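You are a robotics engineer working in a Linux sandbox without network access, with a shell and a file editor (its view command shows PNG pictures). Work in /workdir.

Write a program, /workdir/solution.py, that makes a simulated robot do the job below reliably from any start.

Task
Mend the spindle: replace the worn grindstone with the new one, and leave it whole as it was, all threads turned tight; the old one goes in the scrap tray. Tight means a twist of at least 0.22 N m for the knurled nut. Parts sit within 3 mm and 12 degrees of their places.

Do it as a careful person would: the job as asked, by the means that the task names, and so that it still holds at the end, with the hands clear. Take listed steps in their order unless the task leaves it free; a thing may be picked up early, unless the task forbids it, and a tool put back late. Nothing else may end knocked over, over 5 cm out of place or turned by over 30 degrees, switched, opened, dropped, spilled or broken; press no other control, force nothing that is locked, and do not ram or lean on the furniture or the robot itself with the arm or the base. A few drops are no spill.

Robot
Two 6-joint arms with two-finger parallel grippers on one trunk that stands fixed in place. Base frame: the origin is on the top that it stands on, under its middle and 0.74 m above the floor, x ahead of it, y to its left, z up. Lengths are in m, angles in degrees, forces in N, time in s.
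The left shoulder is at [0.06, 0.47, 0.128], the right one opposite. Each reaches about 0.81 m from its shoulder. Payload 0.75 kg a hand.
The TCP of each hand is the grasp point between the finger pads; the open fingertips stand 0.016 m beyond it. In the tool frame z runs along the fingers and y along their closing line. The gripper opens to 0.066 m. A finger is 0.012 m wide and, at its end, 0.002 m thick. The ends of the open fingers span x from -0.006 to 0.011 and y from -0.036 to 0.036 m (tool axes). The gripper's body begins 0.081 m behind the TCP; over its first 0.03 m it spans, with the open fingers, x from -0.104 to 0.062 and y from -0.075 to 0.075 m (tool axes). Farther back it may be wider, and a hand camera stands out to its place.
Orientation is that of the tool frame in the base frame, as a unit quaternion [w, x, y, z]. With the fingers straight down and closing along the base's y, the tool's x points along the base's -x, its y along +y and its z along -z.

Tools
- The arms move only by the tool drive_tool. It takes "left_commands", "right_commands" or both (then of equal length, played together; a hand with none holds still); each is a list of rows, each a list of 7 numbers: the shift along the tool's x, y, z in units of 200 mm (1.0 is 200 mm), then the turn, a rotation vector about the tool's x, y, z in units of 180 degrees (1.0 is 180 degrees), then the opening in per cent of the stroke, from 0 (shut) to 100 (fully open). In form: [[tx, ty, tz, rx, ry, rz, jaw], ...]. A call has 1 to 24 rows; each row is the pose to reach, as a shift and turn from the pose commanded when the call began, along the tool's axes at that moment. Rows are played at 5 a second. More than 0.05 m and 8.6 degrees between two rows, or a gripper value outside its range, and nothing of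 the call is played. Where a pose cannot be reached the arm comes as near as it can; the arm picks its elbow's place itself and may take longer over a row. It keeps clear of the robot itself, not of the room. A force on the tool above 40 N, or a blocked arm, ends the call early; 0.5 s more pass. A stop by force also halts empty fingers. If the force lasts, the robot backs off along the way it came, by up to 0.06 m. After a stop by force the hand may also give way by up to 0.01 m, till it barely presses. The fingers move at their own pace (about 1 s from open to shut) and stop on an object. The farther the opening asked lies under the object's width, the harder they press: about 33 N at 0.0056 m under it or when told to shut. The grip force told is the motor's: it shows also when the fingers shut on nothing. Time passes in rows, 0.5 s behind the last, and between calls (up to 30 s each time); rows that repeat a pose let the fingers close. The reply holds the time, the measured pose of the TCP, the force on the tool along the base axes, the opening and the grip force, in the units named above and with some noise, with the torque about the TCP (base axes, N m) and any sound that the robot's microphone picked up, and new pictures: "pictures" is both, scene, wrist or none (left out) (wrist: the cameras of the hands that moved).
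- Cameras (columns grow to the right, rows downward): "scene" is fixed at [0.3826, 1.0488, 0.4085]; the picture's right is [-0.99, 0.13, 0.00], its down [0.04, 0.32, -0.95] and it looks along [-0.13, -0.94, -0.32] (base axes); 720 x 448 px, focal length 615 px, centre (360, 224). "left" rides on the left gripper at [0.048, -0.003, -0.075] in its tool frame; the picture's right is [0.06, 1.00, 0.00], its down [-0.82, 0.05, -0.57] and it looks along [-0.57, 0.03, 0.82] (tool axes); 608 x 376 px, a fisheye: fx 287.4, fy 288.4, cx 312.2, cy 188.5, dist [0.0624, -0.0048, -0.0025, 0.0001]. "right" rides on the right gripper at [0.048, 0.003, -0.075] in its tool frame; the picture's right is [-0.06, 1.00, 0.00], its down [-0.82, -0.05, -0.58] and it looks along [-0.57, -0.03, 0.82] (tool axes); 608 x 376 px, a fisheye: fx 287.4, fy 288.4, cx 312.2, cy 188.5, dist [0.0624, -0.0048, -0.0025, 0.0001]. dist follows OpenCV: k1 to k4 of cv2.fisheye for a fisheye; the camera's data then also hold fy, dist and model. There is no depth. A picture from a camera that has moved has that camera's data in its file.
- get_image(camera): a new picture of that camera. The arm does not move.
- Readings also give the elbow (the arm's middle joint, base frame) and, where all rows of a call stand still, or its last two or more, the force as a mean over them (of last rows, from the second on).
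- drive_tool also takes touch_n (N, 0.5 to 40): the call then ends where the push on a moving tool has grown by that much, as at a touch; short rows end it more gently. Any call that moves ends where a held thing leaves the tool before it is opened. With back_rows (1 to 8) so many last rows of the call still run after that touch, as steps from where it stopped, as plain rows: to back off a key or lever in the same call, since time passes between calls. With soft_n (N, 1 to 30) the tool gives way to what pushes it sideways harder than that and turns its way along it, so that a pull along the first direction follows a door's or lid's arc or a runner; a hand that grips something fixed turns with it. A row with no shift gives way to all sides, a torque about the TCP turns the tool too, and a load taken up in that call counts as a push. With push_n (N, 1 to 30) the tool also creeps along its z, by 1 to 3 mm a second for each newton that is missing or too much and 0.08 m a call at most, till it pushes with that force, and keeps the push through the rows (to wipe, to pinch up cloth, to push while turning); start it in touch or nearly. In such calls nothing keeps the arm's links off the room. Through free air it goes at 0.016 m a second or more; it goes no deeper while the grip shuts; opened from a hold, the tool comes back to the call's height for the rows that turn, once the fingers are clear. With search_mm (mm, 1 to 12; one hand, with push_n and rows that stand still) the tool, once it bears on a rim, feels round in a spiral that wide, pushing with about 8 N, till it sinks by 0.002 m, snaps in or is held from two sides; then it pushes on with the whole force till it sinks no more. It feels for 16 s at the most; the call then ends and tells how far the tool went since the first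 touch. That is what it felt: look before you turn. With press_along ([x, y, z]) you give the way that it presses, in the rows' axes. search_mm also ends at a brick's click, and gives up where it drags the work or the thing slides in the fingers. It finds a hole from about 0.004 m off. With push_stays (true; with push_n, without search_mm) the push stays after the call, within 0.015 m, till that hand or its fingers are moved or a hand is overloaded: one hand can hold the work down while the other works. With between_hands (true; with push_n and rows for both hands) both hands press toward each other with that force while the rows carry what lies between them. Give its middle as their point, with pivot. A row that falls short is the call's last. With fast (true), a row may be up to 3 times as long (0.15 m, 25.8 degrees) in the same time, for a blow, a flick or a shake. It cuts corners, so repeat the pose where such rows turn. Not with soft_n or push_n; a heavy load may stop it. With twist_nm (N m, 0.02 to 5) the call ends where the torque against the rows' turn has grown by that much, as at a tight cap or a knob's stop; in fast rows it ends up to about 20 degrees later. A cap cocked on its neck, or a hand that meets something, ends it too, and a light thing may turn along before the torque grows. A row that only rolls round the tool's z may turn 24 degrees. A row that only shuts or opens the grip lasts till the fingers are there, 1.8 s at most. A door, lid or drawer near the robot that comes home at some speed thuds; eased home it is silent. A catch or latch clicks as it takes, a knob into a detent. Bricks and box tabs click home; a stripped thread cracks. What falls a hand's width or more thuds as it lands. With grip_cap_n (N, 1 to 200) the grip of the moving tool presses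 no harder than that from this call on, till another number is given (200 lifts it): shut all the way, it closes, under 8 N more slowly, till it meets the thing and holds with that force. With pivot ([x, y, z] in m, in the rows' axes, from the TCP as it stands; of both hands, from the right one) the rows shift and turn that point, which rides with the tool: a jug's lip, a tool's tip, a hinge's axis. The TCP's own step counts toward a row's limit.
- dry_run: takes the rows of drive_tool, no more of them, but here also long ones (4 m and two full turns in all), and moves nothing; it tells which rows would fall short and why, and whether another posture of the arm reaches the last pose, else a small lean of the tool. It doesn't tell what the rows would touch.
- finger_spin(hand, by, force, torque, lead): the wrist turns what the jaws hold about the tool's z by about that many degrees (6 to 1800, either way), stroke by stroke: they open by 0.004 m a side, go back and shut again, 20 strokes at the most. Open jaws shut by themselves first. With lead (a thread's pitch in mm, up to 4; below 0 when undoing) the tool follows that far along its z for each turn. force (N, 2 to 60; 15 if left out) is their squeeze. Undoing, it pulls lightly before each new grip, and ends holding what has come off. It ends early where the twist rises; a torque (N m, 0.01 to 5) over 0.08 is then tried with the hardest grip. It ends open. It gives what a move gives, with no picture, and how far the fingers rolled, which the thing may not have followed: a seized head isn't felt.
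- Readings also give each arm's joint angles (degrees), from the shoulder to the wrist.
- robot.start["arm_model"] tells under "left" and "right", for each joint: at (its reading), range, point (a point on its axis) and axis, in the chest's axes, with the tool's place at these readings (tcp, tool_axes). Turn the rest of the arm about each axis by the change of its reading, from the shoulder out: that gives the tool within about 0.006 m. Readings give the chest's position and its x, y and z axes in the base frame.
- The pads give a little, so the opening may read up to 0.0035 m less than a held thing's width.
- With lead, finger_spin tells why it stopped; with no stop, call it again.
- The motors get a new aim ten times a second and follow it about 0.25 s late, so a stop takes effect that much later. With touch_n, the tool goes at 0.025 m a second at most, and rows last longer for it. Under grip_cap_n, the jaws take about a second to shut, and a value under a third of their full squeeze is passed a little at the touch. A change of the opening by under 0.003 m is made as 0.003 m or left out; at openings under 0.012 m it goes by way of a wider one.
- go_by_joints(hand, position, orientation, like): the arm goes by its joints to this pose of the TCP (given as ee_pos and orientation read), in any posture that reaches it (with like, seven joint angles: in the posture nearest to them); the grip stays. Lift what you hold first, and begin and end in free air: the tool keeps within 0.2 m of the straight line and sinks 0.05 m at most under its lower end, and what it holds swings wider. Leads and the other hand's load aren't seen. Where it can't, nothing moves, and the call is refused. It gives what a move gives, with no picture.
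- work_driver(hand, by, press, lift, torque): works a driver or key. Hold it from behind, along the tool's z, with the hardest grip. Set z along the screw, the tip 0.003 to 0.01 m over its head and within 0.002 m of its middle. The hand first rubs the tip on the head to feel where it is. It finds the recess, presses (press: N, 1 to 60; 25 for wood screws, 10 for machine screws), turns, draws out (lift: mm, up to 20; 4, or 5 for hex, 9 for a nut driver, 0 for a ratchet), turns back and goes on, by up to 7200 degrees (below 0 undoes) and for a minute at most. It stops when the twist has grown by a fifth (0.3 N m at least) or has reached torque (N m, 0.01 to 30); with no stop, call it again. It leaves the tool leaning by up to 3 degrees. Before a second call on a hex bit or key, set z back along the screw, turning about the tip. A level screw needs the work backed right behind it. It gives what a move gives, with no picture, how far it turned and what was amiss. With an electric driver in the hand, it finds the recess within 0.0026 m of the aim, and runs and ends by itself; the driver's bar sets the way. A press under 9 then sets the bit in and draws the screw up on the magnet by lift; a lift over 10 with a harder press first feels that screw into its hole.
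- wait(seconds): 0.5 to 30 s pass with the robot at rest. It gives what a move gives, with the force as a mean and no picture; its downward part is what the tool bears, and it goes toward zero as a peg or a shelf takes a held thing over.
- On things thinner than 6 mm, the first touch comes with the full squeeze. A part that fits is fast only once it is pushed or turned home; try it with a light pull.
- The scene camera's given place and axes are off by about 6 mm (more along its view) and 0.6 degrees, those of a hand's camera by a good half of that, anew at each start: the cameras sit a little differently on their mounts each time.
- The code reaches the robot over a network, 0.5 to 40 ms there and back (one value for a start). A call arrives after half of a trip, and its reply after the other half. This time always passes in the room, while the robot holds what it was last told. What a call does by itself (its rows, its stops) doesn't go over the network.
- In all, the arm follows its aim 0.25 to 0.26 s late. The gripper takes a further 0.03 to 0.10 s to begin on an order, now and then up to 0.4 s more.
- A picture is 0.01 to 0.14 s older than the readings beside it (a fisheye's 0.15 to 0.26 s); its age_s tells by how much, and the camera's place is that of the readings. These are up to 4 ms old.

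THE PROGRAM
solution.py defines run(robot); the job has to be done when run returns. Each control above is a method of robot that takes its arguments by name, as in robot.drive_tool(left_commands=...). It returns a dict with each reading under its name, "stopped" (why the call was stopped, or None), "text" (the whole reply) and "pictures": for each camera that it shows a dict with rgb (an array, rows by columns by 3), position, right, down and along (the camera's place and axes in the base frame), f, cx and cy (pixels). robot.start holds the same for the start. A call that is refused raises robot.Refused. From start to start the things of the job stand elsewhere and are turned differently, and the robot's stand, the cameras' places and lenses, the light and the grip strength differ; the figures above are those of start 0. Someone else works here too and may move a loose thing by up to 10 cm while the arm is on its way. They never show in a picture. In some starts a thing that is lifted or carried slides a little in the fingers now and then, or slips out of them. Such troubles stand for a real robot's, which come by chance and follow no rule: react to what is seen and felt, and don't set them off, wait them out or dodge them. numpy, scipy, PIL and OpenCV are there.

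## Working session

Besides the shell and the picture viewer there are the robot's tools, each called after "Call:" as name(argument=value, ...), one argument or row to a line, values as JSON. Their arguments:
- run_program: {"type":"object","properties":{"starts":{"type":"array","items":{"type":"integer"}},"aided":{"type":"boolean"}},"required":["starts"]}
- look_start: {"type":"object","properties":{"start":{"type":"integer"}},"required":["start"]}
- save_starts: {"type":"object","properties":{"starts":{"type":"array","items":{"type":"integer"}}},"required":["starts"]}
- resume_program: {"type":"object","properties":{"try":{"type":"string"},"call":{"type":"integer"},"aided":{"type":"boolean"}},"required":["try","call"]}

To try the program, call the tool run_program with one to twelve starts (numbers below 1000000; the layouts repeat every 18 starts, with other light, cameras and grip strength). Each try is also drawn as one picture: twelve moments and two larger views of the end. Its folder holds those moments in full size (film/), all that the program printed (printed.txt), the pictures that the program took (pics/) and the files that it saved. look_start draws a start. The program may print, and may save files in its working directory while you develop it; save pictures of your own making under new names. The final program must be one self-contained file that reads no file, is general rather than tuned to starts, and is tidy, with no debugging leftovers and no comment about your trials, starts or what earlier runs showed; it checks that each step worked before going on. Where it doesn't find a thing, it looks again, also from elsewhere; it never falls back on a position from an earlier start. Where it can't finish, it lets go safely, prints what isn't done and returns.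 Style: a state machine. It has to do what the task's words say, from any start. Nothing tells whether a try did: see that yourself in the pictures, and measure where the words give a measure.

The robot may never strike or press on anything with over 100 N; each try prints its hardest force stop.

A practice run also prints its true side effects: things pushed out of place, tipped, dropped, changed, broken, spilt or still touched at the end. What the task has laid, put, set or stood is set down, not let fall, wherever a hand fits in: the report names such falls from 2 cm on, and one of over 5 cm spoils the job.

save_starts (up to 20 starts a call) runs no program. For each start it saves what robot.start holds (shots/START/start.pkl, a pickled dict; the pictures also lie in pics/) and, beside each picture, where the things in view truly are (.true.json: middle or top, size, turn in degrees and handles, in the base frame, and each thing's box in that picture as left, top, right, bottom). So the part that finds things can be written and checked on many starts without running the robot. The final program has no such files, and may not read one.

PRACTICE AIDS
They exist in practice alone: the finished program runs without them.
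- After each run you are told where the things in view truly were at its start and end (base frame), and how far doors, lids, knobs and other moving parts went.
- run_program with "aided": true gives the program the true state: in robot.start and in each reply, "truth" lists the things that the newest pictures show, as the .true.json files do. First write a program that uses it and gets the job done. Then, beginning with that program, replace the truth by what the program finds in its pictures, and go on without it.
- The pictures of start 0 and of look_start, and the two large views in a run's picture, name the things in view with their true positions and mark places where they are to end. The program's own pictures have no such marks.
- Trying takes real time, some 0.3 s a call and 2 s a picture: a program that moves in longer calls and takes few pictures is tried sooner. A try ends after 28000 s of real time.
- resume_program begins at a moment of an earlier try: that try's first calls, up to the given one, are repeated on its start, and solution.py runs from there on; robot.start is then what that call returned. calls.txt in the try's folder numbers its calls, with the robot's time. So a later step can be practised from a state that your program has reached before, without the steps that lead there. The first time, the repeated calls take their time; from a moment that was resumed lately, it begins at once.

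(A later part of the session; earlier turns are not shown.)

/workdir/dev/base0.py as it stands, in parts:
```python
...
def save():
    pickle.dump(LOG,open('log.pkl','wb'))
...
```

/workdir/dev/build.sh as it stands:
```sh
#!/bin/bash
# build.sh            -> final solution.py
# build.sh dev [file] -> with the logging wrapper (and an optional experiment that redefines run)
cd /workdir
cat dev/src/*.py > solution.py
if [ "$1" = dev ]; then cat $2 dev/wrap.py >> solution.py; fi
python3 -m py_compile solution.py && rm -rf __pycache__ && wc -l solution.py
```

```bash
cd /workdir; cat /tmp/simA.txt | tail -12 | cut -c1-170; dev/build.sh; awk 'length>100' solution.py; grep -n -E "open\(|pickle|truth|import |print\(" solution.py; sed -n 1,40p solution.py; python3 -m pyflakes solution.py 2>&1 | head; cp solution.py dev/final_v3.py; rm -rf dev/src_final_v3; cp -r dev/src dev/src_final_v3
```

```text
ok L11 102 sp [0.172 0.107]@-135 new [ 0.03 -0.12] leaf [0.42 0.03] calls 196 14s events 0 hits []
    1x Trouble while trying to fit the new stone: there is no place to set the new stone down
ok L11 117 sp [0.177 0.108]@-135 new [ 0.03 -0.11] leaf [0.42 0.03] calls 197 12s events 0 hits []
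    1x Trouble while trying to fit the new stone: there is no place to set the new stone down
ok L11 138 sp [0.172 0.106]@-135 new [ 0.03 -0.12] leaf [0.41 0.02] calls 200 15s events 0 hits []
    2x Trouble while trying to fit the new stone: there is no place to set the new stone down
ok logged 70 sp [0.251 0.181]@-135 new [0.07 0.08] leaf [0.45 0.08] calls 259 16s events 5 hits []
2170 solution.py
8:from dataclasses import dataclass, field
9:from enum import Enum
10:from itertools import product
12:import cv2
13:import numpy as np
14:from scipy.signal import fftconvolve
15:from scipy.spatial.transform import Rotation
1436:                print(f'Trouble while trying to {state.value}: {trouble}')
1440:            print('Not done:', '; '.join(s.value for s in order[order.index(self.state):-1]))
1447:            print(f'Trouble: {trouble}')
1514:                print('The spindle does not show clearly')
1584:        print('The nut does not come to its seat, and is taken off for a new start')
1610:            print('The guard does not sit in its place')
"""Change the grindstone of the spindle.

Guard, nut and flange are taken off and parked on the table, the worn stone goes into the
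scrap tray, and the new stone, flange, nut and guard are fitted again.  Every move is aimed
with the hand cameras.  Lengths are in metres, joint angles in radians, other angles in
degrees, and poses are 4 x 4 matrices.
"""
from dataclasses import dataclass, field
from enum import Enum
from itertools import product

import cv2
import numpy as np
from scipy.signal import fftconvolve
from scipy.spatial.transform import Rotation


class Setback(Exception):
    """A step did not work out; it may be tried again."""


# ---------------------------------------------------------------------------------- geometry

UP = np.array([0.0, 0.0, 1.0])


def about(axis, radians):
    """Rotation matrices about a coordinate axis (0, 1 or 2), for any array of angles."""
    i, j = (axis + 1) % 3, (axis + 2) % 3
    matrix = np.zeros(np.shape(radians) + (3, 3))
    matrix[..., axis, axis] = 1
    matrix[..., i, i] = matrix[..., j, j] = np.cos(radians)
    matrix[..., j, i] = np.sin(radians)
    matrix[..., i, j] = -np.sin(radians)
    return matrix


def frame(rotation, position):
    shape = np.broadcast_shapes(np.shape(rotation)[:-2], np.shape(position)[:-1])
    pose = np.zeros(shape + (4, 4))
python3.13: No module named pyflakes
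```

Call:
run_program(
  starts=[1044,1045,1046,1047,1048,1049,1050,1051,1052,1053,1054,1055],
)

```text
start 1044: the program ran to its end; ended at 572 s after 495 calls; force stops 0; side effects: none; picture: runs/063_start1044/film.png
truly, at the start (base frame, m): new grindstone middle [0.165, 0.057, 0.013], turned 56.0 degrees; clamp flange middle [0.247, 0.177, 0.093], turned -135.0 degrees; knurled nut middle [0.247, 0.177, 0.107], turned -135.0 degrees; wheel guard middle [0.248, 0.177, 0.08], turned -135.0 degrees; worn grindstone middle [0.247, 0.177, 0.074], turned -135.0 degrees; scrap tray top [0.453, 0.396, 0.004], turned -135.0 degrees; scrap tray middle [0.453, 0.396, 0.011], turned -135.0 degrees; leaflet middle [0.398, 0.029, 0.133], turned -136.0 degrees
truly, at the end (base frame, m): new grindstone middle [0.248, 0.177, 0.074], turned 6.0 degrees; clamp flange middle [0.248, 0.177, 0.093], turned -144.0 degrees; knurled nut middle [0.247, 0.177, 0.107], turned 51.0 degrees; wheel guard middle [0.248, 0.177, 0.08], turned -136.0 degrees; worn grindstone middle [0.454, 0.397, 0.017], turned -95.0 degrees; scrap tray top [0.453, 0.396, 0.004], turned -135.0 degrees; scrap tray middle [0.453, 0.396, 0.011], turned -135.0 degrees

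start 1045: the program ran to its end; ended at 884 s after 630 calls; force stops 0; side effects: none; picture: runs/063_start1045/film.png
truly, at the start (base frame, m): new grindstone middle [0.23, 0.049, 0.013], turned -135.0 degrees; clamp flange middle [0.177, 0.177, 0.093], turned -135.0 degrees; wheel guard middle [0.177, 0.177, 0.08], turned -135.0 degrees; worn grindstone middle [0.177, 0.177, 0.074], turned -135.0 degrees; scrap tray top [0.382, 0.396, 0.004], turned -135.0 degrees; scrap tray middle [0.382, 0.396, 0.011], turned -135.0 degrees; leaflet middle [0.289, -0.129, 0.133], turned -140.0 degrees
truly, at the end (base frame, m): new grindstone middle [0.177, 0.176, 0.074], turned -45.0 degrees; clamp flange middle [0.177, 0.177, 0.093], turned -170.0 degrees; wheel guard middle [0.177, 0.177, 0.08], turned -140.0 degrees; worn grindstone middle [0.381, 0.399, 0.017], turned -75.0 degrees; scrap tray top [0.382, 0.396, 0.004], turned -135.0 degrees; scrap tray middle [0.382, 0.396, 0.011], turned -135.0 degrees; leaflet middle [0.289, -0.129, 0.133], turned -140.0 degrees
Trouble while trying to unscrew the nut: the fingers have not closed on the nut
Trouble while trying to fit the flange: the left arm did not get there: stopped in row 4 (left hand): the held thing left the tool; the commanded pose is now the measured one
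Trouble while trying to start the nut on its thread: the left arm did not get there: stopped in row 6 (left hand): the held thing left the tool; the commanded pose is now the measured one

start 1046: the program ran to its end; ended at 606 s after 518 calls; force stops 0; side effects: none; picture: runs/063_start1046/film.png
truly, at the start (base frame, m): new grindstone middle [0.192, 0.027, 0.013], turned 18.0 degrees; clamp flange middle [0.247, 0.177, 0.093], turned -135.0 degrees; knurled nut middle [0.247, 0.177, 0.107], turned -135.0 degrees; wheel guard middle [0.248, 0.177, 0.08], turned -135.0 degrees; worn grindstone middle [0.247, 0.177, 0.074], turned -135.0 degrees; scrap tray top [0.453, 0.396, 0.004], turned -135.0 degrees; scrap tray middle [0.453, 0.396, 0.011], turned -135.0 degrees; leaflet middle [0.527, 0.04, 0.133], turned -146.0 degrees
truly, at the end (base frame, m): new grindstone middle [0.247, 0.176, 0.074], turned -12.0 degrees; clamp flange middle [0.248, 0.177, 0.093], turned -135.0 degrees; knurled nut middle [0.247, 0.177, 0.107], turned -6.0 degrees; wheel guard middle [0.248, 0.177, 0.08], turned -135.0 degrees; worn grindstone middle [0.453, 0.396, 0.017], turned -85.0 degrees; scrap tray top [0.454, 0.396, 0.004], turned -135.0 degrees; scrap tray middle [0.454, 0.396, 0.011], turned -135.0 degrees
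Trouble while trying to tighten the nut: the nut took only 0.29 N m

start 1047: the program ran to its end; ended at 940 s after 532 calls; force stops 0; side effects: none; picture: runs/063_start1047/film.png
truly, at the start (base frame, m): new grindstone middle [0.183, 0.276, 0.013], turned -14.0 degrees; clamp flange middle [0.15, 0.0, 0.093], turned 90.0 degrees; wheel guard middle [0.15, 0.0, 0.08], turned 90.0 degrees; worn grindstone middle [0.15, 0.0, 0.074], turned 90.0 degrees; scrap tray top [0.16, -0.3, 0.004], turned 90.0 degrees; scrap tray middle [0.16, -0.3, 0.011], turned 90.0 degrees
truly, at the end (base frame, m): new grindstone middle [0.15, 0.0, 0.074], turned -34.0 degrees; clamp flange middle [0.101, 0.171, 0.017], turned 83.0 degrees; knurled nut middle [0.116, 0.152, 0.007], turned 107.0 degrees; wheel guard middle [0.297, 0.102, 0.068], turned 90.0 degrees; worn grindstone middle [0.156, -0.299, 0.017], turned -160.0 degrees; scrap tray top [0.161, -0.299, 0.004], turned 90.0 degrees; scrap tray middle [0.161, -0.299, 0.011], turned 90.0 degrees
Trouble while trying to fit the flange: the left arm did not get there: stopped in row 8 (left hand): the held thing left the tool; the commanded pose is now the measured one
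Trouble while trying to fit the flange: no pose within reach is clear of the things around
Trouble while trying to fit the flange: no pose within reach is clear of the things around
Trouble while trying to fit the flange: the flange is not to be seen
Trouble while trying to fit the flange: no pose within reach is clear of the things around
Trouble while trying to fit the flange: the right arm did not get there: out of reach
Not done: fit the flange; start the nut on its thread; run the nut down; tighten the nut; fit the guard; check that all is in place

start 1048: the program ran to its end; ended at 853 s after 664 calls; force stops 0; side effects: none; picture: runs/063_start1048/film.png
truly, at the start (base frame, m): new grindstone middle [0.169, 0.275, 0.013], turned -93.0 degrees; clamp flange middle [0.15, 0.1, 0.093], turned 90.0 degrees; wheel guard middle [0.15, 0.1, 0.08], turned 90.0 degrees; worn grindstone middle [0.15, 0.1, 0.074], turned 90.0 degrees; scrap tray top [0.16, -0.2, 0.004], turned 90.0 degrees; scrap tray middle [0.16, -0.2, 0.011], turned 90.0 degrees
truly, at the end (base frame, m): new grindstone middle [0.15, 0.1, 0.074], turned -134.0 degrees; clamp flange middle [0.15, 0.099, 0.093], turned 91.0 degrees; wheel guard middle [0.15, 0.1, 0.08], turned 92.0 degrees; worn grindstone middle [0.163, -0.204, 0.017], turned -20.0 degrees; scrap tray top [0.16, -0.2, 0.004], turned 90.0 degrees; scrap tray middle [0.16, -0.2, 0.011], turned 90.0 degrees
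Trouble while trying to tighten the nut: the nut took only 0.34 N m

start 1049: the program ran to its end; ended at 897 s after 707 calls; force stops 0; side effects: none; picture: runs/063_start1049/film.png
truly, at the start (base frame, m): new grindstone middle [0.115, 0.082, 0.013], turned 161.0 degrees; clamp flange middle [0.247, 0.177, 0.093], turned -135.0 degrees; wheel guard middle [0.248, 0.177, 0.08], turned -135.0 degrees; worn grindstone middle [0.247, 0.177, 0.074], turned -135.0 degrees; scrap tray top [0.453, 0.396, 0.004], turned -135.0 degrees; scrap tray middle [0.453, 0.396, 0.011], turned -135.0 degrees
truly, at the end (base frame, m): new grindstone middle [0.247, 0.177, 0.074], turned 177.0 degrees; clamp flange middle [0.247, 0.176, 0.093], turned -97.0 degrees; wheel guard middle [0.248, 0.177, 0.08], turned -134.0 degrees; worn grindstone middle [0.454, 0.394, 0.017], turned -95.0 degrees; scrap tray top [0.454, 0.396, 0.004], turned -135.0 degrees; scrap tray middle [0.454, 0.396, 0.011], turned -135.0 degrees
Trouble while trying to unscrew the nut: the left arm did not get there: stopped in row 1 (left hand): the held thing left the tool; the commanded pose is now the measured one
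Trouble while trying to start the nut on its thread: the left arm did not get there: stopped in row 10 (left hand): the held thing left the tool; the commanded pose is now the measured one
Trouble while trying to tighten the nut: the nut took only 0.27 N m

start 1050: the program ran to its end; ended at 874 s after 665 calls; force stops 0; side effects: none; picture: runs/063_start1050/film.png
truly, at the start (base frame, m): new grindstone middle [0.189, 0.289, 0.013], turned 136.0 degrees; clamp flange middle [0.15, 0.1, 0.093], turned 90.0 degrees; wheel guard middle [0.15, 0.1, 0.08], turned 90.0 degrees; worn grindstone middle [0.15, 0.1, 0.074], turned 90.0 degrees; scrap tray top [0.16, -0.2, 0.004], turned 90.0 degrees; scrap tray middle [0.16, -0.2, 0.011], turned 90.0 degrees
truly, at the end (base frame, m): new grindstone middle [0.15, 0.1, 0.074], turned 146.0 degrees; clamp flange middle [0.15, 0.1, 0.093], turned 88.0 degrees; wheel guard middle [0.15, 0.1, 0.08], turned 88.0 degrees; worn grindstone middle [0.154, -0.201, 0.017], turned -100.0 degrees; scrap tray top [0.16, -0.2, 0.004], turned 90.0 degrees; scrap tray middle [0.16, -0.2, 0.011], turned 90.0 degrees
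Trouble while trying to tighten the nut: the nut took only 0.33 N m

start 1051: the program ran to its end; ended at 436 s after 252 calls; force stops 0; side effects: none; picture: runs/063_start1051/film.png
truly, at the start (base frame, m): new grindstone middle [0.112, 0.027, 0.013], turned -164.0 degrees; clamp flange middle [0.247, 0.177, 0.093], turned -135.0 degrees; knurled nut middle [0.247, 0.177, 0.107], turned -135.0 degrees; wheel guard middle [0.248, 0.177, 0.08], turned -135.0 degrees; worn grindstone middle [0.247, 0.177, 0.074], turned -135.0 degrees; scrap tray top [0.453, 0.396, 0.004], turned -135.0 degrees; scrap tray middle [0.453, 0.396, 0.011], turned -135.0 degrees; leaflet middle [0.377, 0.01, 0.133], turned -139.0 degrees
truly, at the end (base frame, m): new grindstone middle [0.112, 0.027, 0.013], turned -164.0 degrees; clamp flange middle [0.402, 0.357, 0.007], turned -93.0 degrees; knurled nut middle [0.315, 0.298, 0.007], turned -102.0 degrees; wheel guard middle [0.111, 0.298, 0.068], turned -105.0 degrees; worn grindstone middle [0.248, 0.177, 0.074], turned -135.0 degrees; scrap tray top [0.476, 0.412, 0.004], turned -133.0 degrees; scrap tray middle [0.476, 0.412, 0.011], turned -133.0 degrees
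Trouble while trying to take off the flange: the left arm did not get there: stopped in row 8 (left hand): the held thing left the tool; the commanded pose is now the measured one
Trouble while trying to take off the flange: no pose within reach is clear of the things around
Trouble while trying to take off the flange: no pose within reach is clear of the things around
Trouble while trying to take off the flange: no pose within reach is clear of the things around
Trouble while trying to take off the flange: no pose within reach is clear of the things around
Trouble while trying to take off the flange: no pose within reach is clear of the things around
Not done: take off the flange; put the worn stone in the scrap tray; fit the new stone; fit the flange; start the nut on its thread; run the nut down; tighten the nut; fit the guard; check that all is in place

start 1052: the program ran to its end; ended at 638 s after 551 calls; force stops 0; side effects: none; picture: runs/063_start1052/film.png
truly, at the start (base frame, m): new grindstone middle [0.092, 0.074, 0.013], turned -5.0 degrees; clamp flange middle [0.247, 0.177, 0.093], turned -135.0 degrees; knurled nut middle [0.247, 0.177, 0.107], turned -135.0 degrees; wheel guard middle [0.248, 0.177, 0.08], turned -135.0 degrees; worn grindstone middle [0.247, 0.177, 0.074], turned -135.0 degrees; scrap tray top [0.453, 0.396, 0.004], turned -135.0 degrees; scrap tray middle [0.453, 0.396, 0.011], turned -135.0 degrees; leaflet middle [0.312, -0.04, 0.133], turned -135.0 degrees
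truly, at the end (base frame, m): new grindstone middle [0.248, 0.177, 0.074], turned 35.0 degrees; clamp flange middle [0.248, 0.177, 0.093], turned -145.0 degrees; knurled nut middle [0.247, 0.177, 0.107], turned -18.0 degrees; wheel guard middle [0.248, 0.177, 0.08], turned -136.0 degrees; worn grindstone middle [0.453, 0.399, 0.017], turned -85.0 degrees; scrap tray top [0.453, 0.396, 0.004], turned -135.0 degrees; scrap tray middle [0.453, 0.396, 0.011], turned -135.0 degrees
Trouble while trying to take off the flange: the flange does not come to stand

start 1053: the program ran to its end; ended at 828 s after 592 calls; force stops 0; side effects: none; picture: runs/063_start1053/film.png
truly, at the start (base frame, m): new grindstone middle [0.239, 0.307, 0.013], turned 34.0 degrees; clamp flange middle [0.15, 0.1, 0.093], turned 90.0 degrees; wheel guard middle [0.15, 0.1, 0.08], turned 90.0 degrees; worn grindstone middle [0.15, 0.1, 0.074], turned 90.0 degrees; scrap tray top [0.16, -0.2, 0.004], turned 90.0 degrees; scrap tray middle [0.16, -0.2, 0.011], turned 90.0 degrees
truly, at the end (base frame, m): new grindstone middle [0.15, 0.1, 0.074], turned 64.0 degrees; clamp flange middle [0.15, 0.1, 0.093], turned 87.0 degrees; wheel guard middle [0.15, 0.1, 0.08], turned 89.0 degrees; worn grindstone middle [0.161, -0.204, 0.017], turned -30.0 degrees; scrap tray top [0.16, -0.2, 0.004], turned 90.0 degrees; scrap tray middle [0.16, -0.2, 0.011], turned 90.0 degrees
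Trouble while trying to unscrew the nut: the left arm did not get there: stopped in row 11 (left hand): the held thing left the tool; the commanded pose is now the measured one

start 1054: the program ran to its end; ended at 629 s after 538 calls; force stops 0; side effects: none; picture: runs/063_start1054/film.png
truly, at the start (base frame, m): new grindstone middle [0.133, 0.004, 0.013], turned 78.0 degrees; clamp flange middle [0.247, 0.177, 0.093], turned -135.0 degrees; wheel guard middle [0.248, 0.177, 0.08], turned -135.0 degrees; worn grindstone middle [0.247, 0.177, 0.074], turned -135.0 degrees; scrap tray top [0.453, 0.396, 0.004], turned -135.0 degrees; scrap tray middle [0.453, 0.396, 0.011], turned -135.0 degrees
truly, at the end (base frame, m): new grindstone middle [0.247, 0.177, 0.074], turned -4.0 degrees; clamp flange middle [0.248, 0.177, 0.093], turned -135.0 degrees; wheel guard middle [0.248, 0.177, 0.08], turned -136.0 degrees; worn grindstone middle [0.455, 0.399, 0.017], turned -85.0 degrees; scrap tray top [0.453, 0.396, 0.004], turned -135.0 degrees; scrap tray middle [0.453, 0.396, 0.011], turned -135.0 degrees

start 1055: the program ran to its end; ended at 635 s after 534 calls; force stops 0; side effects: none; picture: runs/063_start1055/film.png
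truly, at the start (base frame, m): new grindstone middle [0.029, -0.114, 0.013], turned -49.0 degrees; clamp flange middle [0.177, 0.106, 0.093], turned -135.0 degrees; wheel guard middle [0.177, 0.106, 0.08], turned -135.0 degrees; worn grindstone middle [0.177, 0.106, 0.074], turned -135.0 degrees; scrap tray top [0.382, 0.325, 0.004], turned -135.0 degrees; scrap tray middle [0.382, 0.325, 0.011], turned -135.0 degrees; leaflet middle [0.435, 0.031, 0.133], turned -138.0 degrees
truly, at the end (base frame, m): new grindstone middle [0.177, 0.106, 0.074], turned 168.0 degrees; wheel guard middle [0.177, 0.106, 0.08], turned -136.0 degrees; worn grindstone middle [0.379, 0.326, 0.017], turned -116.0 degrees; scrap tray top [0.382, 0.325, 0.004], turned -135.0 degrees; scrap tray middle [0.382, 0.325, 0.011], turned -135.0 degrees
Trouble while trying to tighten the nut: the nut took only 0.34 N m
```

View /workdir/runs/063_start1047/film.png

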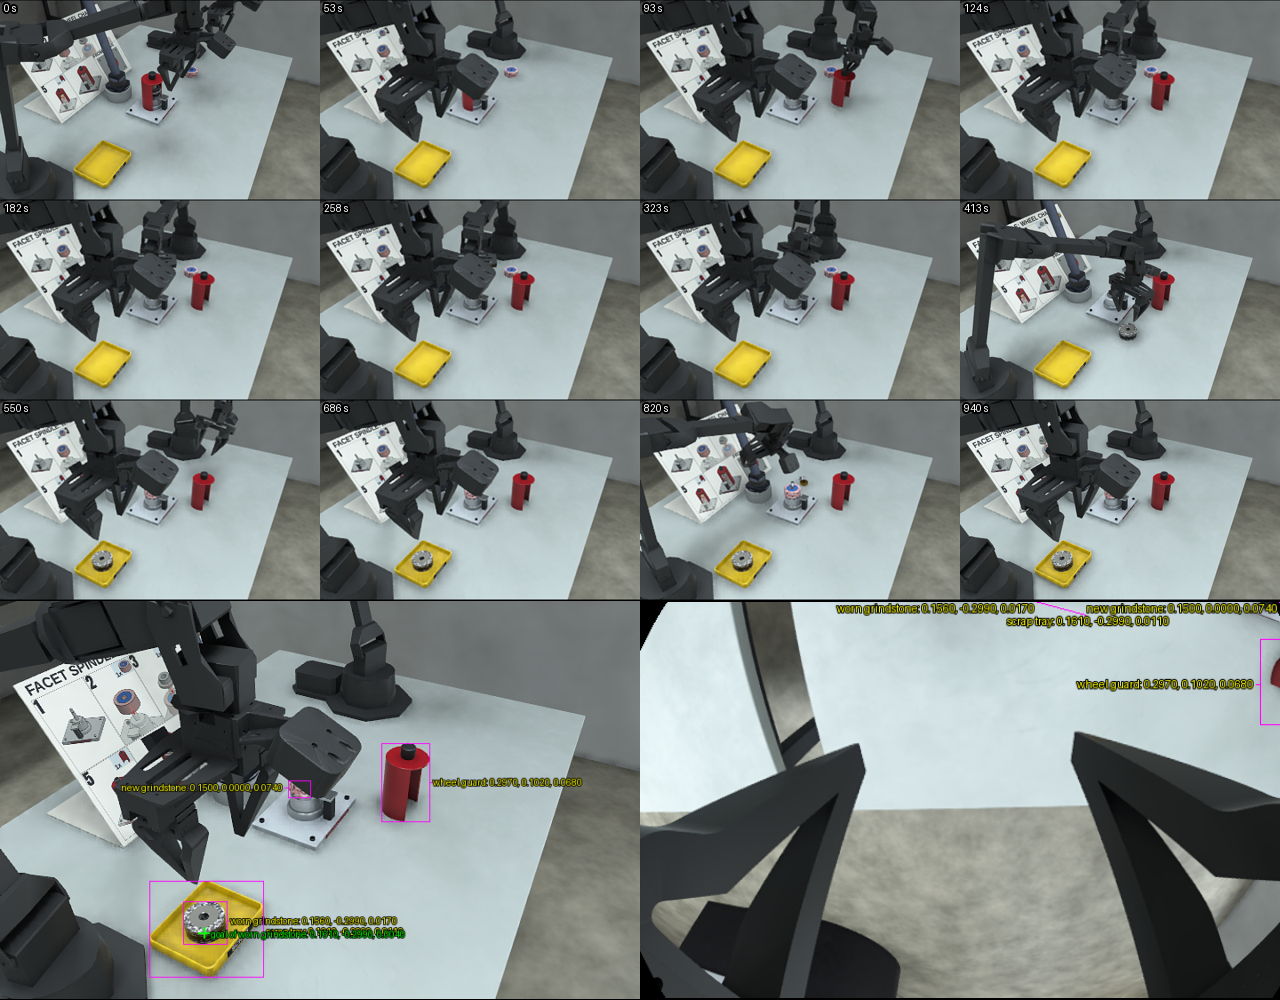

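View /workdir/runs/063_start1051/film.png

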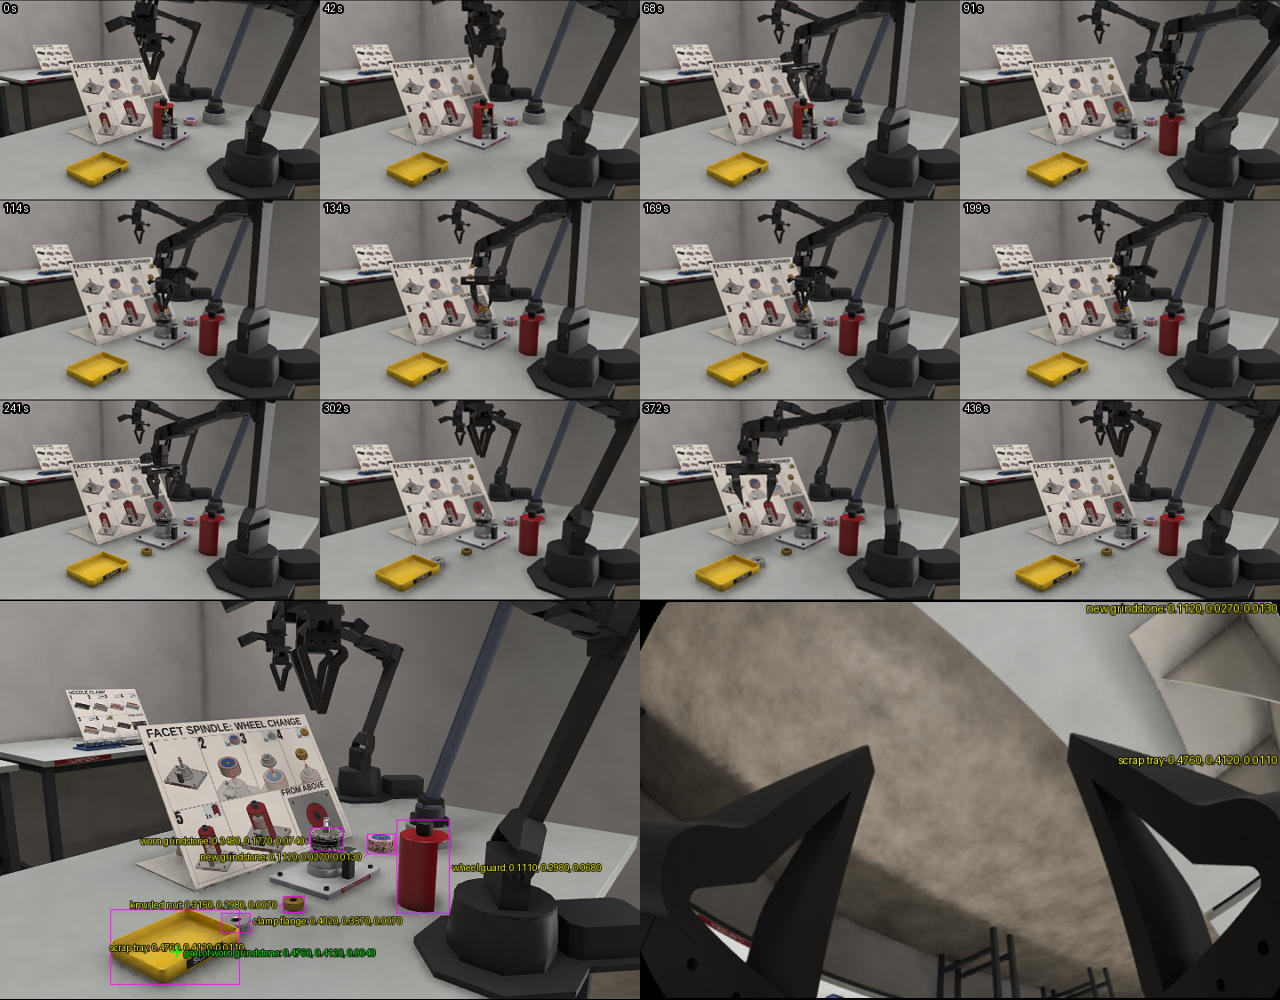

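```bash
cd /workdir; for r in 1047 1051; do ls runs/063_start$r/ runs/063_start$r/pics | tr '\n' ' ' | cut -c1-2500; echo; grep -n -i "left the tool" runs/063_start$r/calls.txt | cut -c1-200; head -3 runs/063_start$r/calls.txt | cut -c1-300; done; cat dev/wrap.py; cat dev/resume.sh
```

```text
runs/063_start1047/: calls.txt film film.png pics printed.txt solution.py  runs/063_start1047/pics: 000_left.json 000_left.png 000_right.json 000_right.png 000_scene.json 000_scene.png 006_left.json 006_left.png 008_left.json 008_left.png 010_left.json 010_left.png 013_left.json 013_left.png 015_left.json 015_left.png 019_right.json 019_right.png 021_right.json 021_right.png 024_right.json 024_right.png 026_right.json 026_right.png 028_right.json 028_right.png 031_right.json 031_right.png 035_left.json 035_left.png 038_left.json 038_left.png 041_left.json 041_left.png 045_left.json 045_left.png 049_left.json 049_left.png 057_left.json 057_left.png 066_left.json 066_left.png 070_left.json 070_left.png 087_scene.json 087_scene.png 088_left.json 088_left.png 095_left.json 095_left.png 104_left.json 104_left.png 108_left.json 108_left.png 116_left.json 116_left.png 123_left.json 123_left.png 133_left.json 133_left.png 140_left.json 140_left.png 147_left.json 147_left.png 154_left.json 154_left.png 163_left.json 163_left.png 172_left.json 172_left.png 180_left.json 180_left.png 185_left.json 185_left.png 194_left.json 194_left.png 208_left.json 208_left.png 219_left.json 219_left.png 229_left.json 229_left.png 238_left.json 238_left.png 248_left.json 248_left.png 264_scene.json 264_scene.png 265_left.json 265_left.png 269_left.json 269_left.png 275_left.json 275_left.png 278_left.json 278_left.png 294_scene.json 294_scene.png 295_left.json 295_left.png 299_left.json 299_left.png 308_left.json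 308_left.png 312_left.json 312_left.png 329_scene.json 329_scene.png 330_right.json 330_right.png 334_right.json 334_right.png 343_right.json 343_right.png 346_right.json 346_right.png 362_right.json 362_right.png 365_scene.json 365_scene.png 366_left.json 366_left.png 370_left.json 370_left.png 378_left.json 378_left.png 381_left.json 381_left.png 404_left.json 404_left.png 407_scene.json 407_scene.png 408_left.json 408_left.png 412_left.json 412_left.png 418_left.json 418_left.png 424_left.json 424_left.png 426_left.json 426_left.png 428_left.json 428_left.png 431_left.json 431_left.png 434_left.json 434_left.png 438_left.json 438_left.png 441_left.json 441_left.png 443_left.json 443_left.png 445_left.json 445_left.png 447_left.json 447_left.png 449_left.json 449_left.png 451_left.json 451_left.png 454_left.json 454_left.png 456_left.json 456_left.png 458_left.json 458_left.png 460_left.json 460_left.png 462_left.json 462_left.png 466_left.json 466_left.png 468_left.json

1 1.0 s drive_tool
2 3.5 s drive_tool
3 4.2 s drive_tool
runs/063_start1051/: calls.txt film film.png pics printed.txt solution.py  runs/063_start1051/pics: 000_left.json 000_left.png 000_right.json 000_right.png 000_scene.json 000_scene.png 003_left.json 003_left.png 005_left.json 005_left.png 008_left.json 008_left.png 010_left.json 010_left.png 012_left.json 012_left.png 016_right.json 016_right.png 018_right.json 018_right.png 021_right.json 021_right.png 023_right.json 023_right.png 025_right.json 025_right.png 028_right.json 028_right.png 033_left.json 033_left.png 035_left.json 035_left.png 038_left.json 038_left.png 046_left.json 046_left.png 054_left.json 054_left.png 058_left.json 058_left.png 074_scene.json 074_scene.png 075_left.json 075_left.png 083_left.json 083_left.png 090_left.json 090_left.png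 095_left.json 095_left.png 107_left.json 107_left.png 119_left.json 119_left.png 129_left.json 129_left.png 139_left.json 139_left.png 151_left.json 151_left.png 165_left.json 165_left.png 178_left.json 178_left.png 188_left.json 188_left.png 204_scene.json 204_scene.png 205_left.json 205_left.png 209_left.json 209_left.png 215_left.json 215_left.png 222_left.json 222_left.png 224_scene.json 224_scene.png 225_left.json 225_left.png 229_left.json 229_left.png 233_left.json 233_left.png 235_left.json 235_left.png 239_right.json 239_right.png 242_right.json 242_right.png 246_left.json 246_left.png 248_left.json 248_left.png 250_left.json 250_left.png 253_left.json 253_left.png 255_left.json 255_left.png 257_left.json 257_left.png 260_left.json 260_left.png 263_left.json 263_left.png 265_left.json 265_left.png 268_left.json 268_left.png 270_left.json 270_left.png 272_left.json 272_left.png 275_left.json 275_left.png 277_left.json 277_left.png 279_left.json 279_left.png 282_left.json 282_left.png 284_left.json 284_left.png 286_left.json 286_left.png 

1 1.1 s drive_tool
2 2.7 s drive_tool
3 2.7 s get_image


# ---- dev wrapper
import pickle as _pk, sys as _sys, traceback as _tb, builtins as _bi, time as _time
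np.set_printoptions(precision=4, suppress=True, linewidth=170)
RESUME = None
_out = open('out.txt', 'w'); _LOG = []; _DEPTH = [0]; _NP = [0]
def print(*a):
    line = ' '.join(str(x) for x in a)
    _out.write(f'{SPY.n:4d} {SPY.t:6.1f} ' + ' ' * _DEPTH[0] + line + '\n'); _out.flush()
    if line.startswith(('Trouble', 'Not done')): _bi.print(SPY.n, line)
class _Spy:
    def __init__(s, robot):
        s._r = robot; s.start = robot.start; s.Refused = robot.Refused; s.n = 0; s.t = 0; s.truth = {}; s.seen = {}; s.pic = 0
        s.note(robot.start)
    def note(s, r):
        s.t = r.get('t', s.t)
        if r.get('pictures'): s.pic = s.n
        for t in r.get('truth', []):
            if 'centre' in t: s.truth[t['name']] = t; s.seen[t['name']] = s.pic
    def __getattr__(s, name):
        def call(**kw):
            t0 = _time.time(); r = getattr(s._r, name)(**kw); s.n += 1; s.note(r); r['real'] = _time.time() - t0
            f = _sys._getframe(1); st = []
            while f is not None:
                if f.f_code.co_name != 'traced': st.append(f.f_code.co_name)
                f = f.f_back
            _LOG.append((s.n, name, st[:8], kw, dict(r)))
            if r.get('stopped') or r.get('heard'): print('** stopped:', r.get('stopped'), 'heard:', r.get('heard'))
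            return r
        return call
_NAMES = {'worn stone': 'worn grindstone', 'new stone': 'new grindstone', 'flange': 'clamp flange', 'nut': 'knurled nut', 'guard': 'wheel guard'}
def _mm(v): return '(' + ','.join(f'{1000 * x:.1f}' for x in v) + ')'
def _err(part, foot):
    t = SPY.truth.get(_NAMES[part.name])
    if not t: return ''
    c = np.array(t['centre']); c[2] = t['foot_top_z'][0]
    return f" err{_mm(foot - c)} tilt {t.get('tilt')} yaw {t.get('yaw')}" + ('' if SPY.seen[_NAMES[part.name]] == SPY.pic else ' stale')
def _mid(part):
    t = SPY.truth.get(_NAMES[part.name])
    return f" true {_mm(t['centre'])} tilt {t.get('tilt')}" if t else ''
def _desc(p): return f"{_mm(p[:3, 3])} y{heading(-p[:3, 0]):.0f}/l{np.degrees(np.arcsin(p[2, 0])):.0f}"
def _short(a):
    if isinstance(a, Part): return a.name
    if isinstance(a, Arm): return a.side
    if isinstance(a, np.ndarray) and a.shape == (4, 4): return _desc(a) if a[2, 2] < 0 else f'{_mm(a[:3, 3])}@{heading(a[:3, 0]):.0f}'
    if isinstance(a, np.ndarray) and a.shape == (3,): return _mm(a)
    if isinstance(a, (float, np.floating)): return f'{a:.4g}'
    if isinstance(a, list): return '[..]'
    if isinstance(a, tuple): return '(' + ', '.join(_short(x) for x in a) + ')'
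    if isinstance(a, (str, int, bool, np.bool_, np.integer, State)) or a is None: return str(a)
    return '.'
def _trace(owner, name, after=None, enter=True):
    if (name not in globals()) if owner is None else not hasattr(owner, name): return
    fn = globals()[name] if owner is None else getattr(owner, name)
    def traced(*a, **k):
        shown = ' '.join(_short(x) for x in a if not isinstance(x, Job))
        if enter: print(name, shown)
        if _DEPTH[0] == 0 and owner is Job: _snap(a[0], name)
        _DEPTH[0] += 1
        try: r = fn(*a, **k)
        finally: _DEPTH[0] -= 1
        if after or not enter or r is not None: print(('= ' if enter else name + ' ' + shown + ' = ') + _short(r), after(r, *a, **k) if after else '')
        return r
    if owner is None: globals()[name] = traced
    else: setattr(owner, name, traced)
class _Pk(_pk.Pickler):
    def persistent_id(s, o):
        if o is SPY: return 'robot'
        if isinstance(o, Photo): return 'none'
        if isinstance(o, dict) and 'rgb' in o: return 'none'
        if isinstance(o, type) and o.__name__ in globals() and globals()[o.__name__] is o: return 'g:' + o.__name__
class _Un(_pk.Unpickler):
    def persistent_load(s, i): return SPY if i == 'robot' else None if i == 'none' else globals()[i[2:]]
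    def find_class(s, m, n): return SPY.Refused if n.endswith('Refused') else super().find_class(m, n)
def _snap(job, name):
    with open(f'snap_{SPY.n}_{name}.pkl', 'wb') as f: _Pk(f).dump(job)
def _install():
    for s in State:
        _trace(Job, s.name.lower())
    for n in 'recover leave look_at seek examine face_guard take bring fit_on slide_on lay_in_tray park set_down check_tray unscrew'.split(): _trace(Job, n)
    _trace(Job, 'take_hold', lambda r, j, arm, part, *a: f"w {arm.read('width')} hold {_mm(arm.hold[:3, 3])}")
    _trace(Job, 'spot', lambda r, j, ph, part, *a, **k: _mm(part.foot) + _err(part, part.foot), False)
    _trace(Job, 'track', lambda r, j, ph, part, *a, **k: _mm(part.foot) + (_err(part, part.foot) if part.tumble is None else f' tilt {tilt_of(part.pose):.0f} to {heading(part.pose[:3, 2]):.0f} mid {_mm(part.middle)}' + _mid(part)), False)
    _trace(Job, 'check_hold', lambda r, j, arm, part, *a, **k: 'hold ' + _mm(arm.hold[:3, 3]) + f" w {arm.read('width')} tip {np.degrees(np.arccos(min(1, (arm.pose() @ arm.hold)[2, 2]))):.1f}" + _err(part, (arm.pose() @ arm.hold)[:3, 3]), False)
    _trace(Job, 'let_go', None, False); _trace(Part, 'put', lambda r, part, pose: f'tilt {tilt_of(pose):.0f} to {heading(pose[:3, 2]):.0f} mid {_mm(part.middle)}' + _mid(part), False)
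    _trace(Job, 'rake'); _trace(Job, 'choose_rake', None, False); _trace(Job, 'choose_grip', None, False); _trace(Job, 'choose_spot', None, False)
    _trace(Job, 'find_shaftx', lambda r, j, *a: 'off ' + _mm(r - j.room.spindle[:3, 3] - SHAFT_TOP * UP))
    _trace(Arm, 'press', lambda r, arm, pose, *a: 'miss ' + _mm((arm.pose() - pose)[:3, 3]) + f' F {[c[4]["left_wrist_force" if arm.side == "left" else "right_wrist_force"][2] for c in _LOG[-8:] if "t" in c[4]]}', False)
    _trace(Arm, 'wring', None, False); _trace(Arm, 'drag', lambda r, arm, *a: f"F {arm.read('wrist_force')} w {arm.read('width')} true {_mid(arm.load)}", False); _trace(Arm, 'comes_up', lambda r, arm, *a: f'F {[c[4][arm.side + "_wrist_force"][2] for c in _LOG[-5:] if "t" in c[4]]}', False)
    _trace(None, 'find_tray', lambda r, *a: 'true ' + _mm(SPY.truth['scrap tray']['centre']) if 'scrap tray' in SPY.truth else '', False); _trace(Arm, 'feel_for_hole', lambda r, arm: _desc(arm.pose()), False)
    _trace(Job, 'choose_stroke', lambda r, j: f'{j.worker.side} gauged {[a.side for a in j.gauged]} stroke {j.stroke} lean {j.nut_lean} ' + f' spindle {_short(j.room.spindle)}' + _err(j.guard, j.guard.foot) + f' tray {_short(j.room.tray)} leaflet {_short(j.room.leaflet and j.room.leaflet.pose)} spots {len(j.room.spots)} offs {np.round(np.degrees(j.arms[0].offsets), 2)} offs_r {np.round(np.degrees(j.arms[1].offsets), 2)}', False)
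    _trace(Job, 'turn_nut', lambda r, j, *a, **k: f'foot {_mm(j.nut.foot)} F {j.worker.read("wrist_force")} w {j.worker.read("width")}' + _err(j.nut, j.nut.foot), False)
    _trace(Arm, 'settle', lambda r, arm, pose: 'miss ' + _mm((arm.pose() - pose)[:3, 3]) + f' {angle_between(arm.pose(), pose):.1f}deg', False)
    _trace(Arm, 'lower', lambda r, arm, pose, *a, **k: 'miss ' + _mm((arm.pose() - pose)[:3, 3]) + f' F {arm.read("wrist_force")}', False)
    _trace(Room, 'travel', lambda r, room, arm, pose, *a, **k: 'miss ' + _mm((arm.pose() - pose)[:3, 3]), False)
    _trace(Calibration, 'learn', None, False); _trace(None, 'stray_red', lambda r, pic, known, guard: _mm(guard.foot) + _err(guard, guard.foot), False)
    _trace(None, 'fit_part', None, False)
    _trace(None, 'find_lying', lambda r, photos, part, *a: ' '.join(f'[t{tilt_of(p):.0f} {_mm(p[:3, 3])} q{q:.2f} w{w:.0f}]' for p, q, w in r[:3]), False)
_run = run
def run(robot):
    global SPY
    SPY = _Spy(robot); _pk.dump(dict(robot.start), open('start.pkl', 'wb')); _install(); t0 = _time.time()
    try:
        if RESUME:
            job = _Un(open(RESUME, 'rb')).load(); _, n, name = RESUME.split('/')[-1][:-4].split('_', 2); SPY.n = int(n)
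            job.room.stand = Room(job.arms, job.parts).stand; job.robot = SPY
            if not hasattr(job, 'known_red'): job.known_red = red_patches(_pk.load(open(RESUME.rsplit('/', 1)[0] + '/start.pkl', 'rb'))['pictures']['scene'])
            job.setbacks = dict.fromkeys(State, 0); job.state = State[name.upper()]; job.run()
        else: _run(SPY)
    except BaseException:
        print(_tb.format_exc()); _bi.print(_tb.format_exc()[-600:])
    finally:
        _pk.dump(_LOG, open('log.pkl', 'wb'))
        _bi.print('calls', SPY.n, 't', SPY.t, 'real', round(_time.time() - t0), 'from', _time.strftime('%H:%M:%S', _time.gmtime(t0)), 'cpu', round(_time.process_time()))
#!/bin/bash
# resume.sh <snapshot file> [experiment]
cd /workdir; dev/build.sh dev $2; sed -i "s#^RESUME = None#RESUME = '$(realpath $1)'#" solution.py
```

```bash
cd /workdir; python3 - <<'E'
from PIL import Image, ImageDraw
import glob
def sheet(run, names, out):
    ims=[]
    for n in names:
        f=glob.glob(f'runs/{run}/pics/{n}_*.png')[0]; im=Image.open(f).convert('RGB').resize((608,376)); ImageDraw.Draw(im).text((5,5),f.split('/')[-1],fill=(255,0,255)); ims.append(im)
    W=3; S=Image.new('RGB',(608*W,376*((len(ims)+W-1)//W)))
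    for k,im in enumerate(ims): S.paste(im,(608*(k%W),376*(k//W)))
    S.save(out)
sheet('063_start1051',['233','235','239','242','246','248'],'/tmp/a.png')
sheet('063_start1047',['418','424','426','428','431','434','438','441','443'],'/tmp/b.png')
E
sed -n 395,440p runs/063_start1047/calls.txt | tr '\n' ';'; echo; sed -n 195,225p runs/063_start1051/calls.txt | tr '\n' ';'
```

```text
395 521.5 s get_image;396 526.0 s drive_tool;397 530.5 s drive_tool;398 531.7 s drive_tool;399 531.7 s get_image;400 549.8 s drive_tool;401 549.9 s get_image;402 554.0 s drive_tool;403 554.1 s get_image;404 558.5 s drive_tool;405 558.5 s get_image;406 562.2 s drive_tool;407 562.3 s get_image;408 565.1 s drive_tool;409 565.1 s get_image;410 575.4 s drive_tool;411 575.4 s get_image;412 579.8 s drive_tool;413 579.8 s get_image;414 582.3 s drive_tool;415 582.3 s get_image;416 592.6 s drive_tool;417 592.6 s get_image;418 596.6 s drive_tool;419 596.6 s get_image;420 598.8 s drive_tool;421 598.8 s get_image;422 611.5 s drive_tool;423 613.4 s drive_tool;424 613.4 s get_image;425 618.0 s drive_tool;426 618.0 s get_image;427 620.6 s drive_tool;428 620.6 s get_image;429 630.1 s drive_tool;430 633.8 s drive_tool;431 633.8 s get_image;432 637.8 s drive_tool;433 637.8 s get_image;434 639.6 s drive_tool;435 639.6 s get_image;436 650.1 s drive_tool;437 650.1 s get_image;438 656.5 s drive_tool;439 659.6 s drive_tool;440 659.6 s get_image;
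195 260.2 s drive_tool;196 260.2 s get_image;197 260.4 s get_image;198 261.6 s drive_tool;199 262.4 s drive_tool;200 263.1 s drive_tool;201 263.1 s get_image;202 265.0 s drive_tool;203 266.2 s drive_tool;204 267.7 s drive_tool;205 267.8 s get_image;206 273.1 s drive_tool;207 273.1 s get_image;208 278.6 s drive_tool;209 281.2 s drive_tool;210 281.2 s get_image;211 282.9 s drive_tool;212 286.8 s drive_tool;213 286.8 s get_image;214 302.1 s drive_tool;215 304.9 s drive_tool;216 304.9 s get_image;217 311.6 s drive_tool;218 311.6 s get_image;219 314.6 s drive_tool;220 314.7 s get_image;221 327.2 s drive_tool;222 327.2 s get_image;223 332.3 s drive_tool;224 332.4 s get_image;225 335.4 s drive_tool;
```

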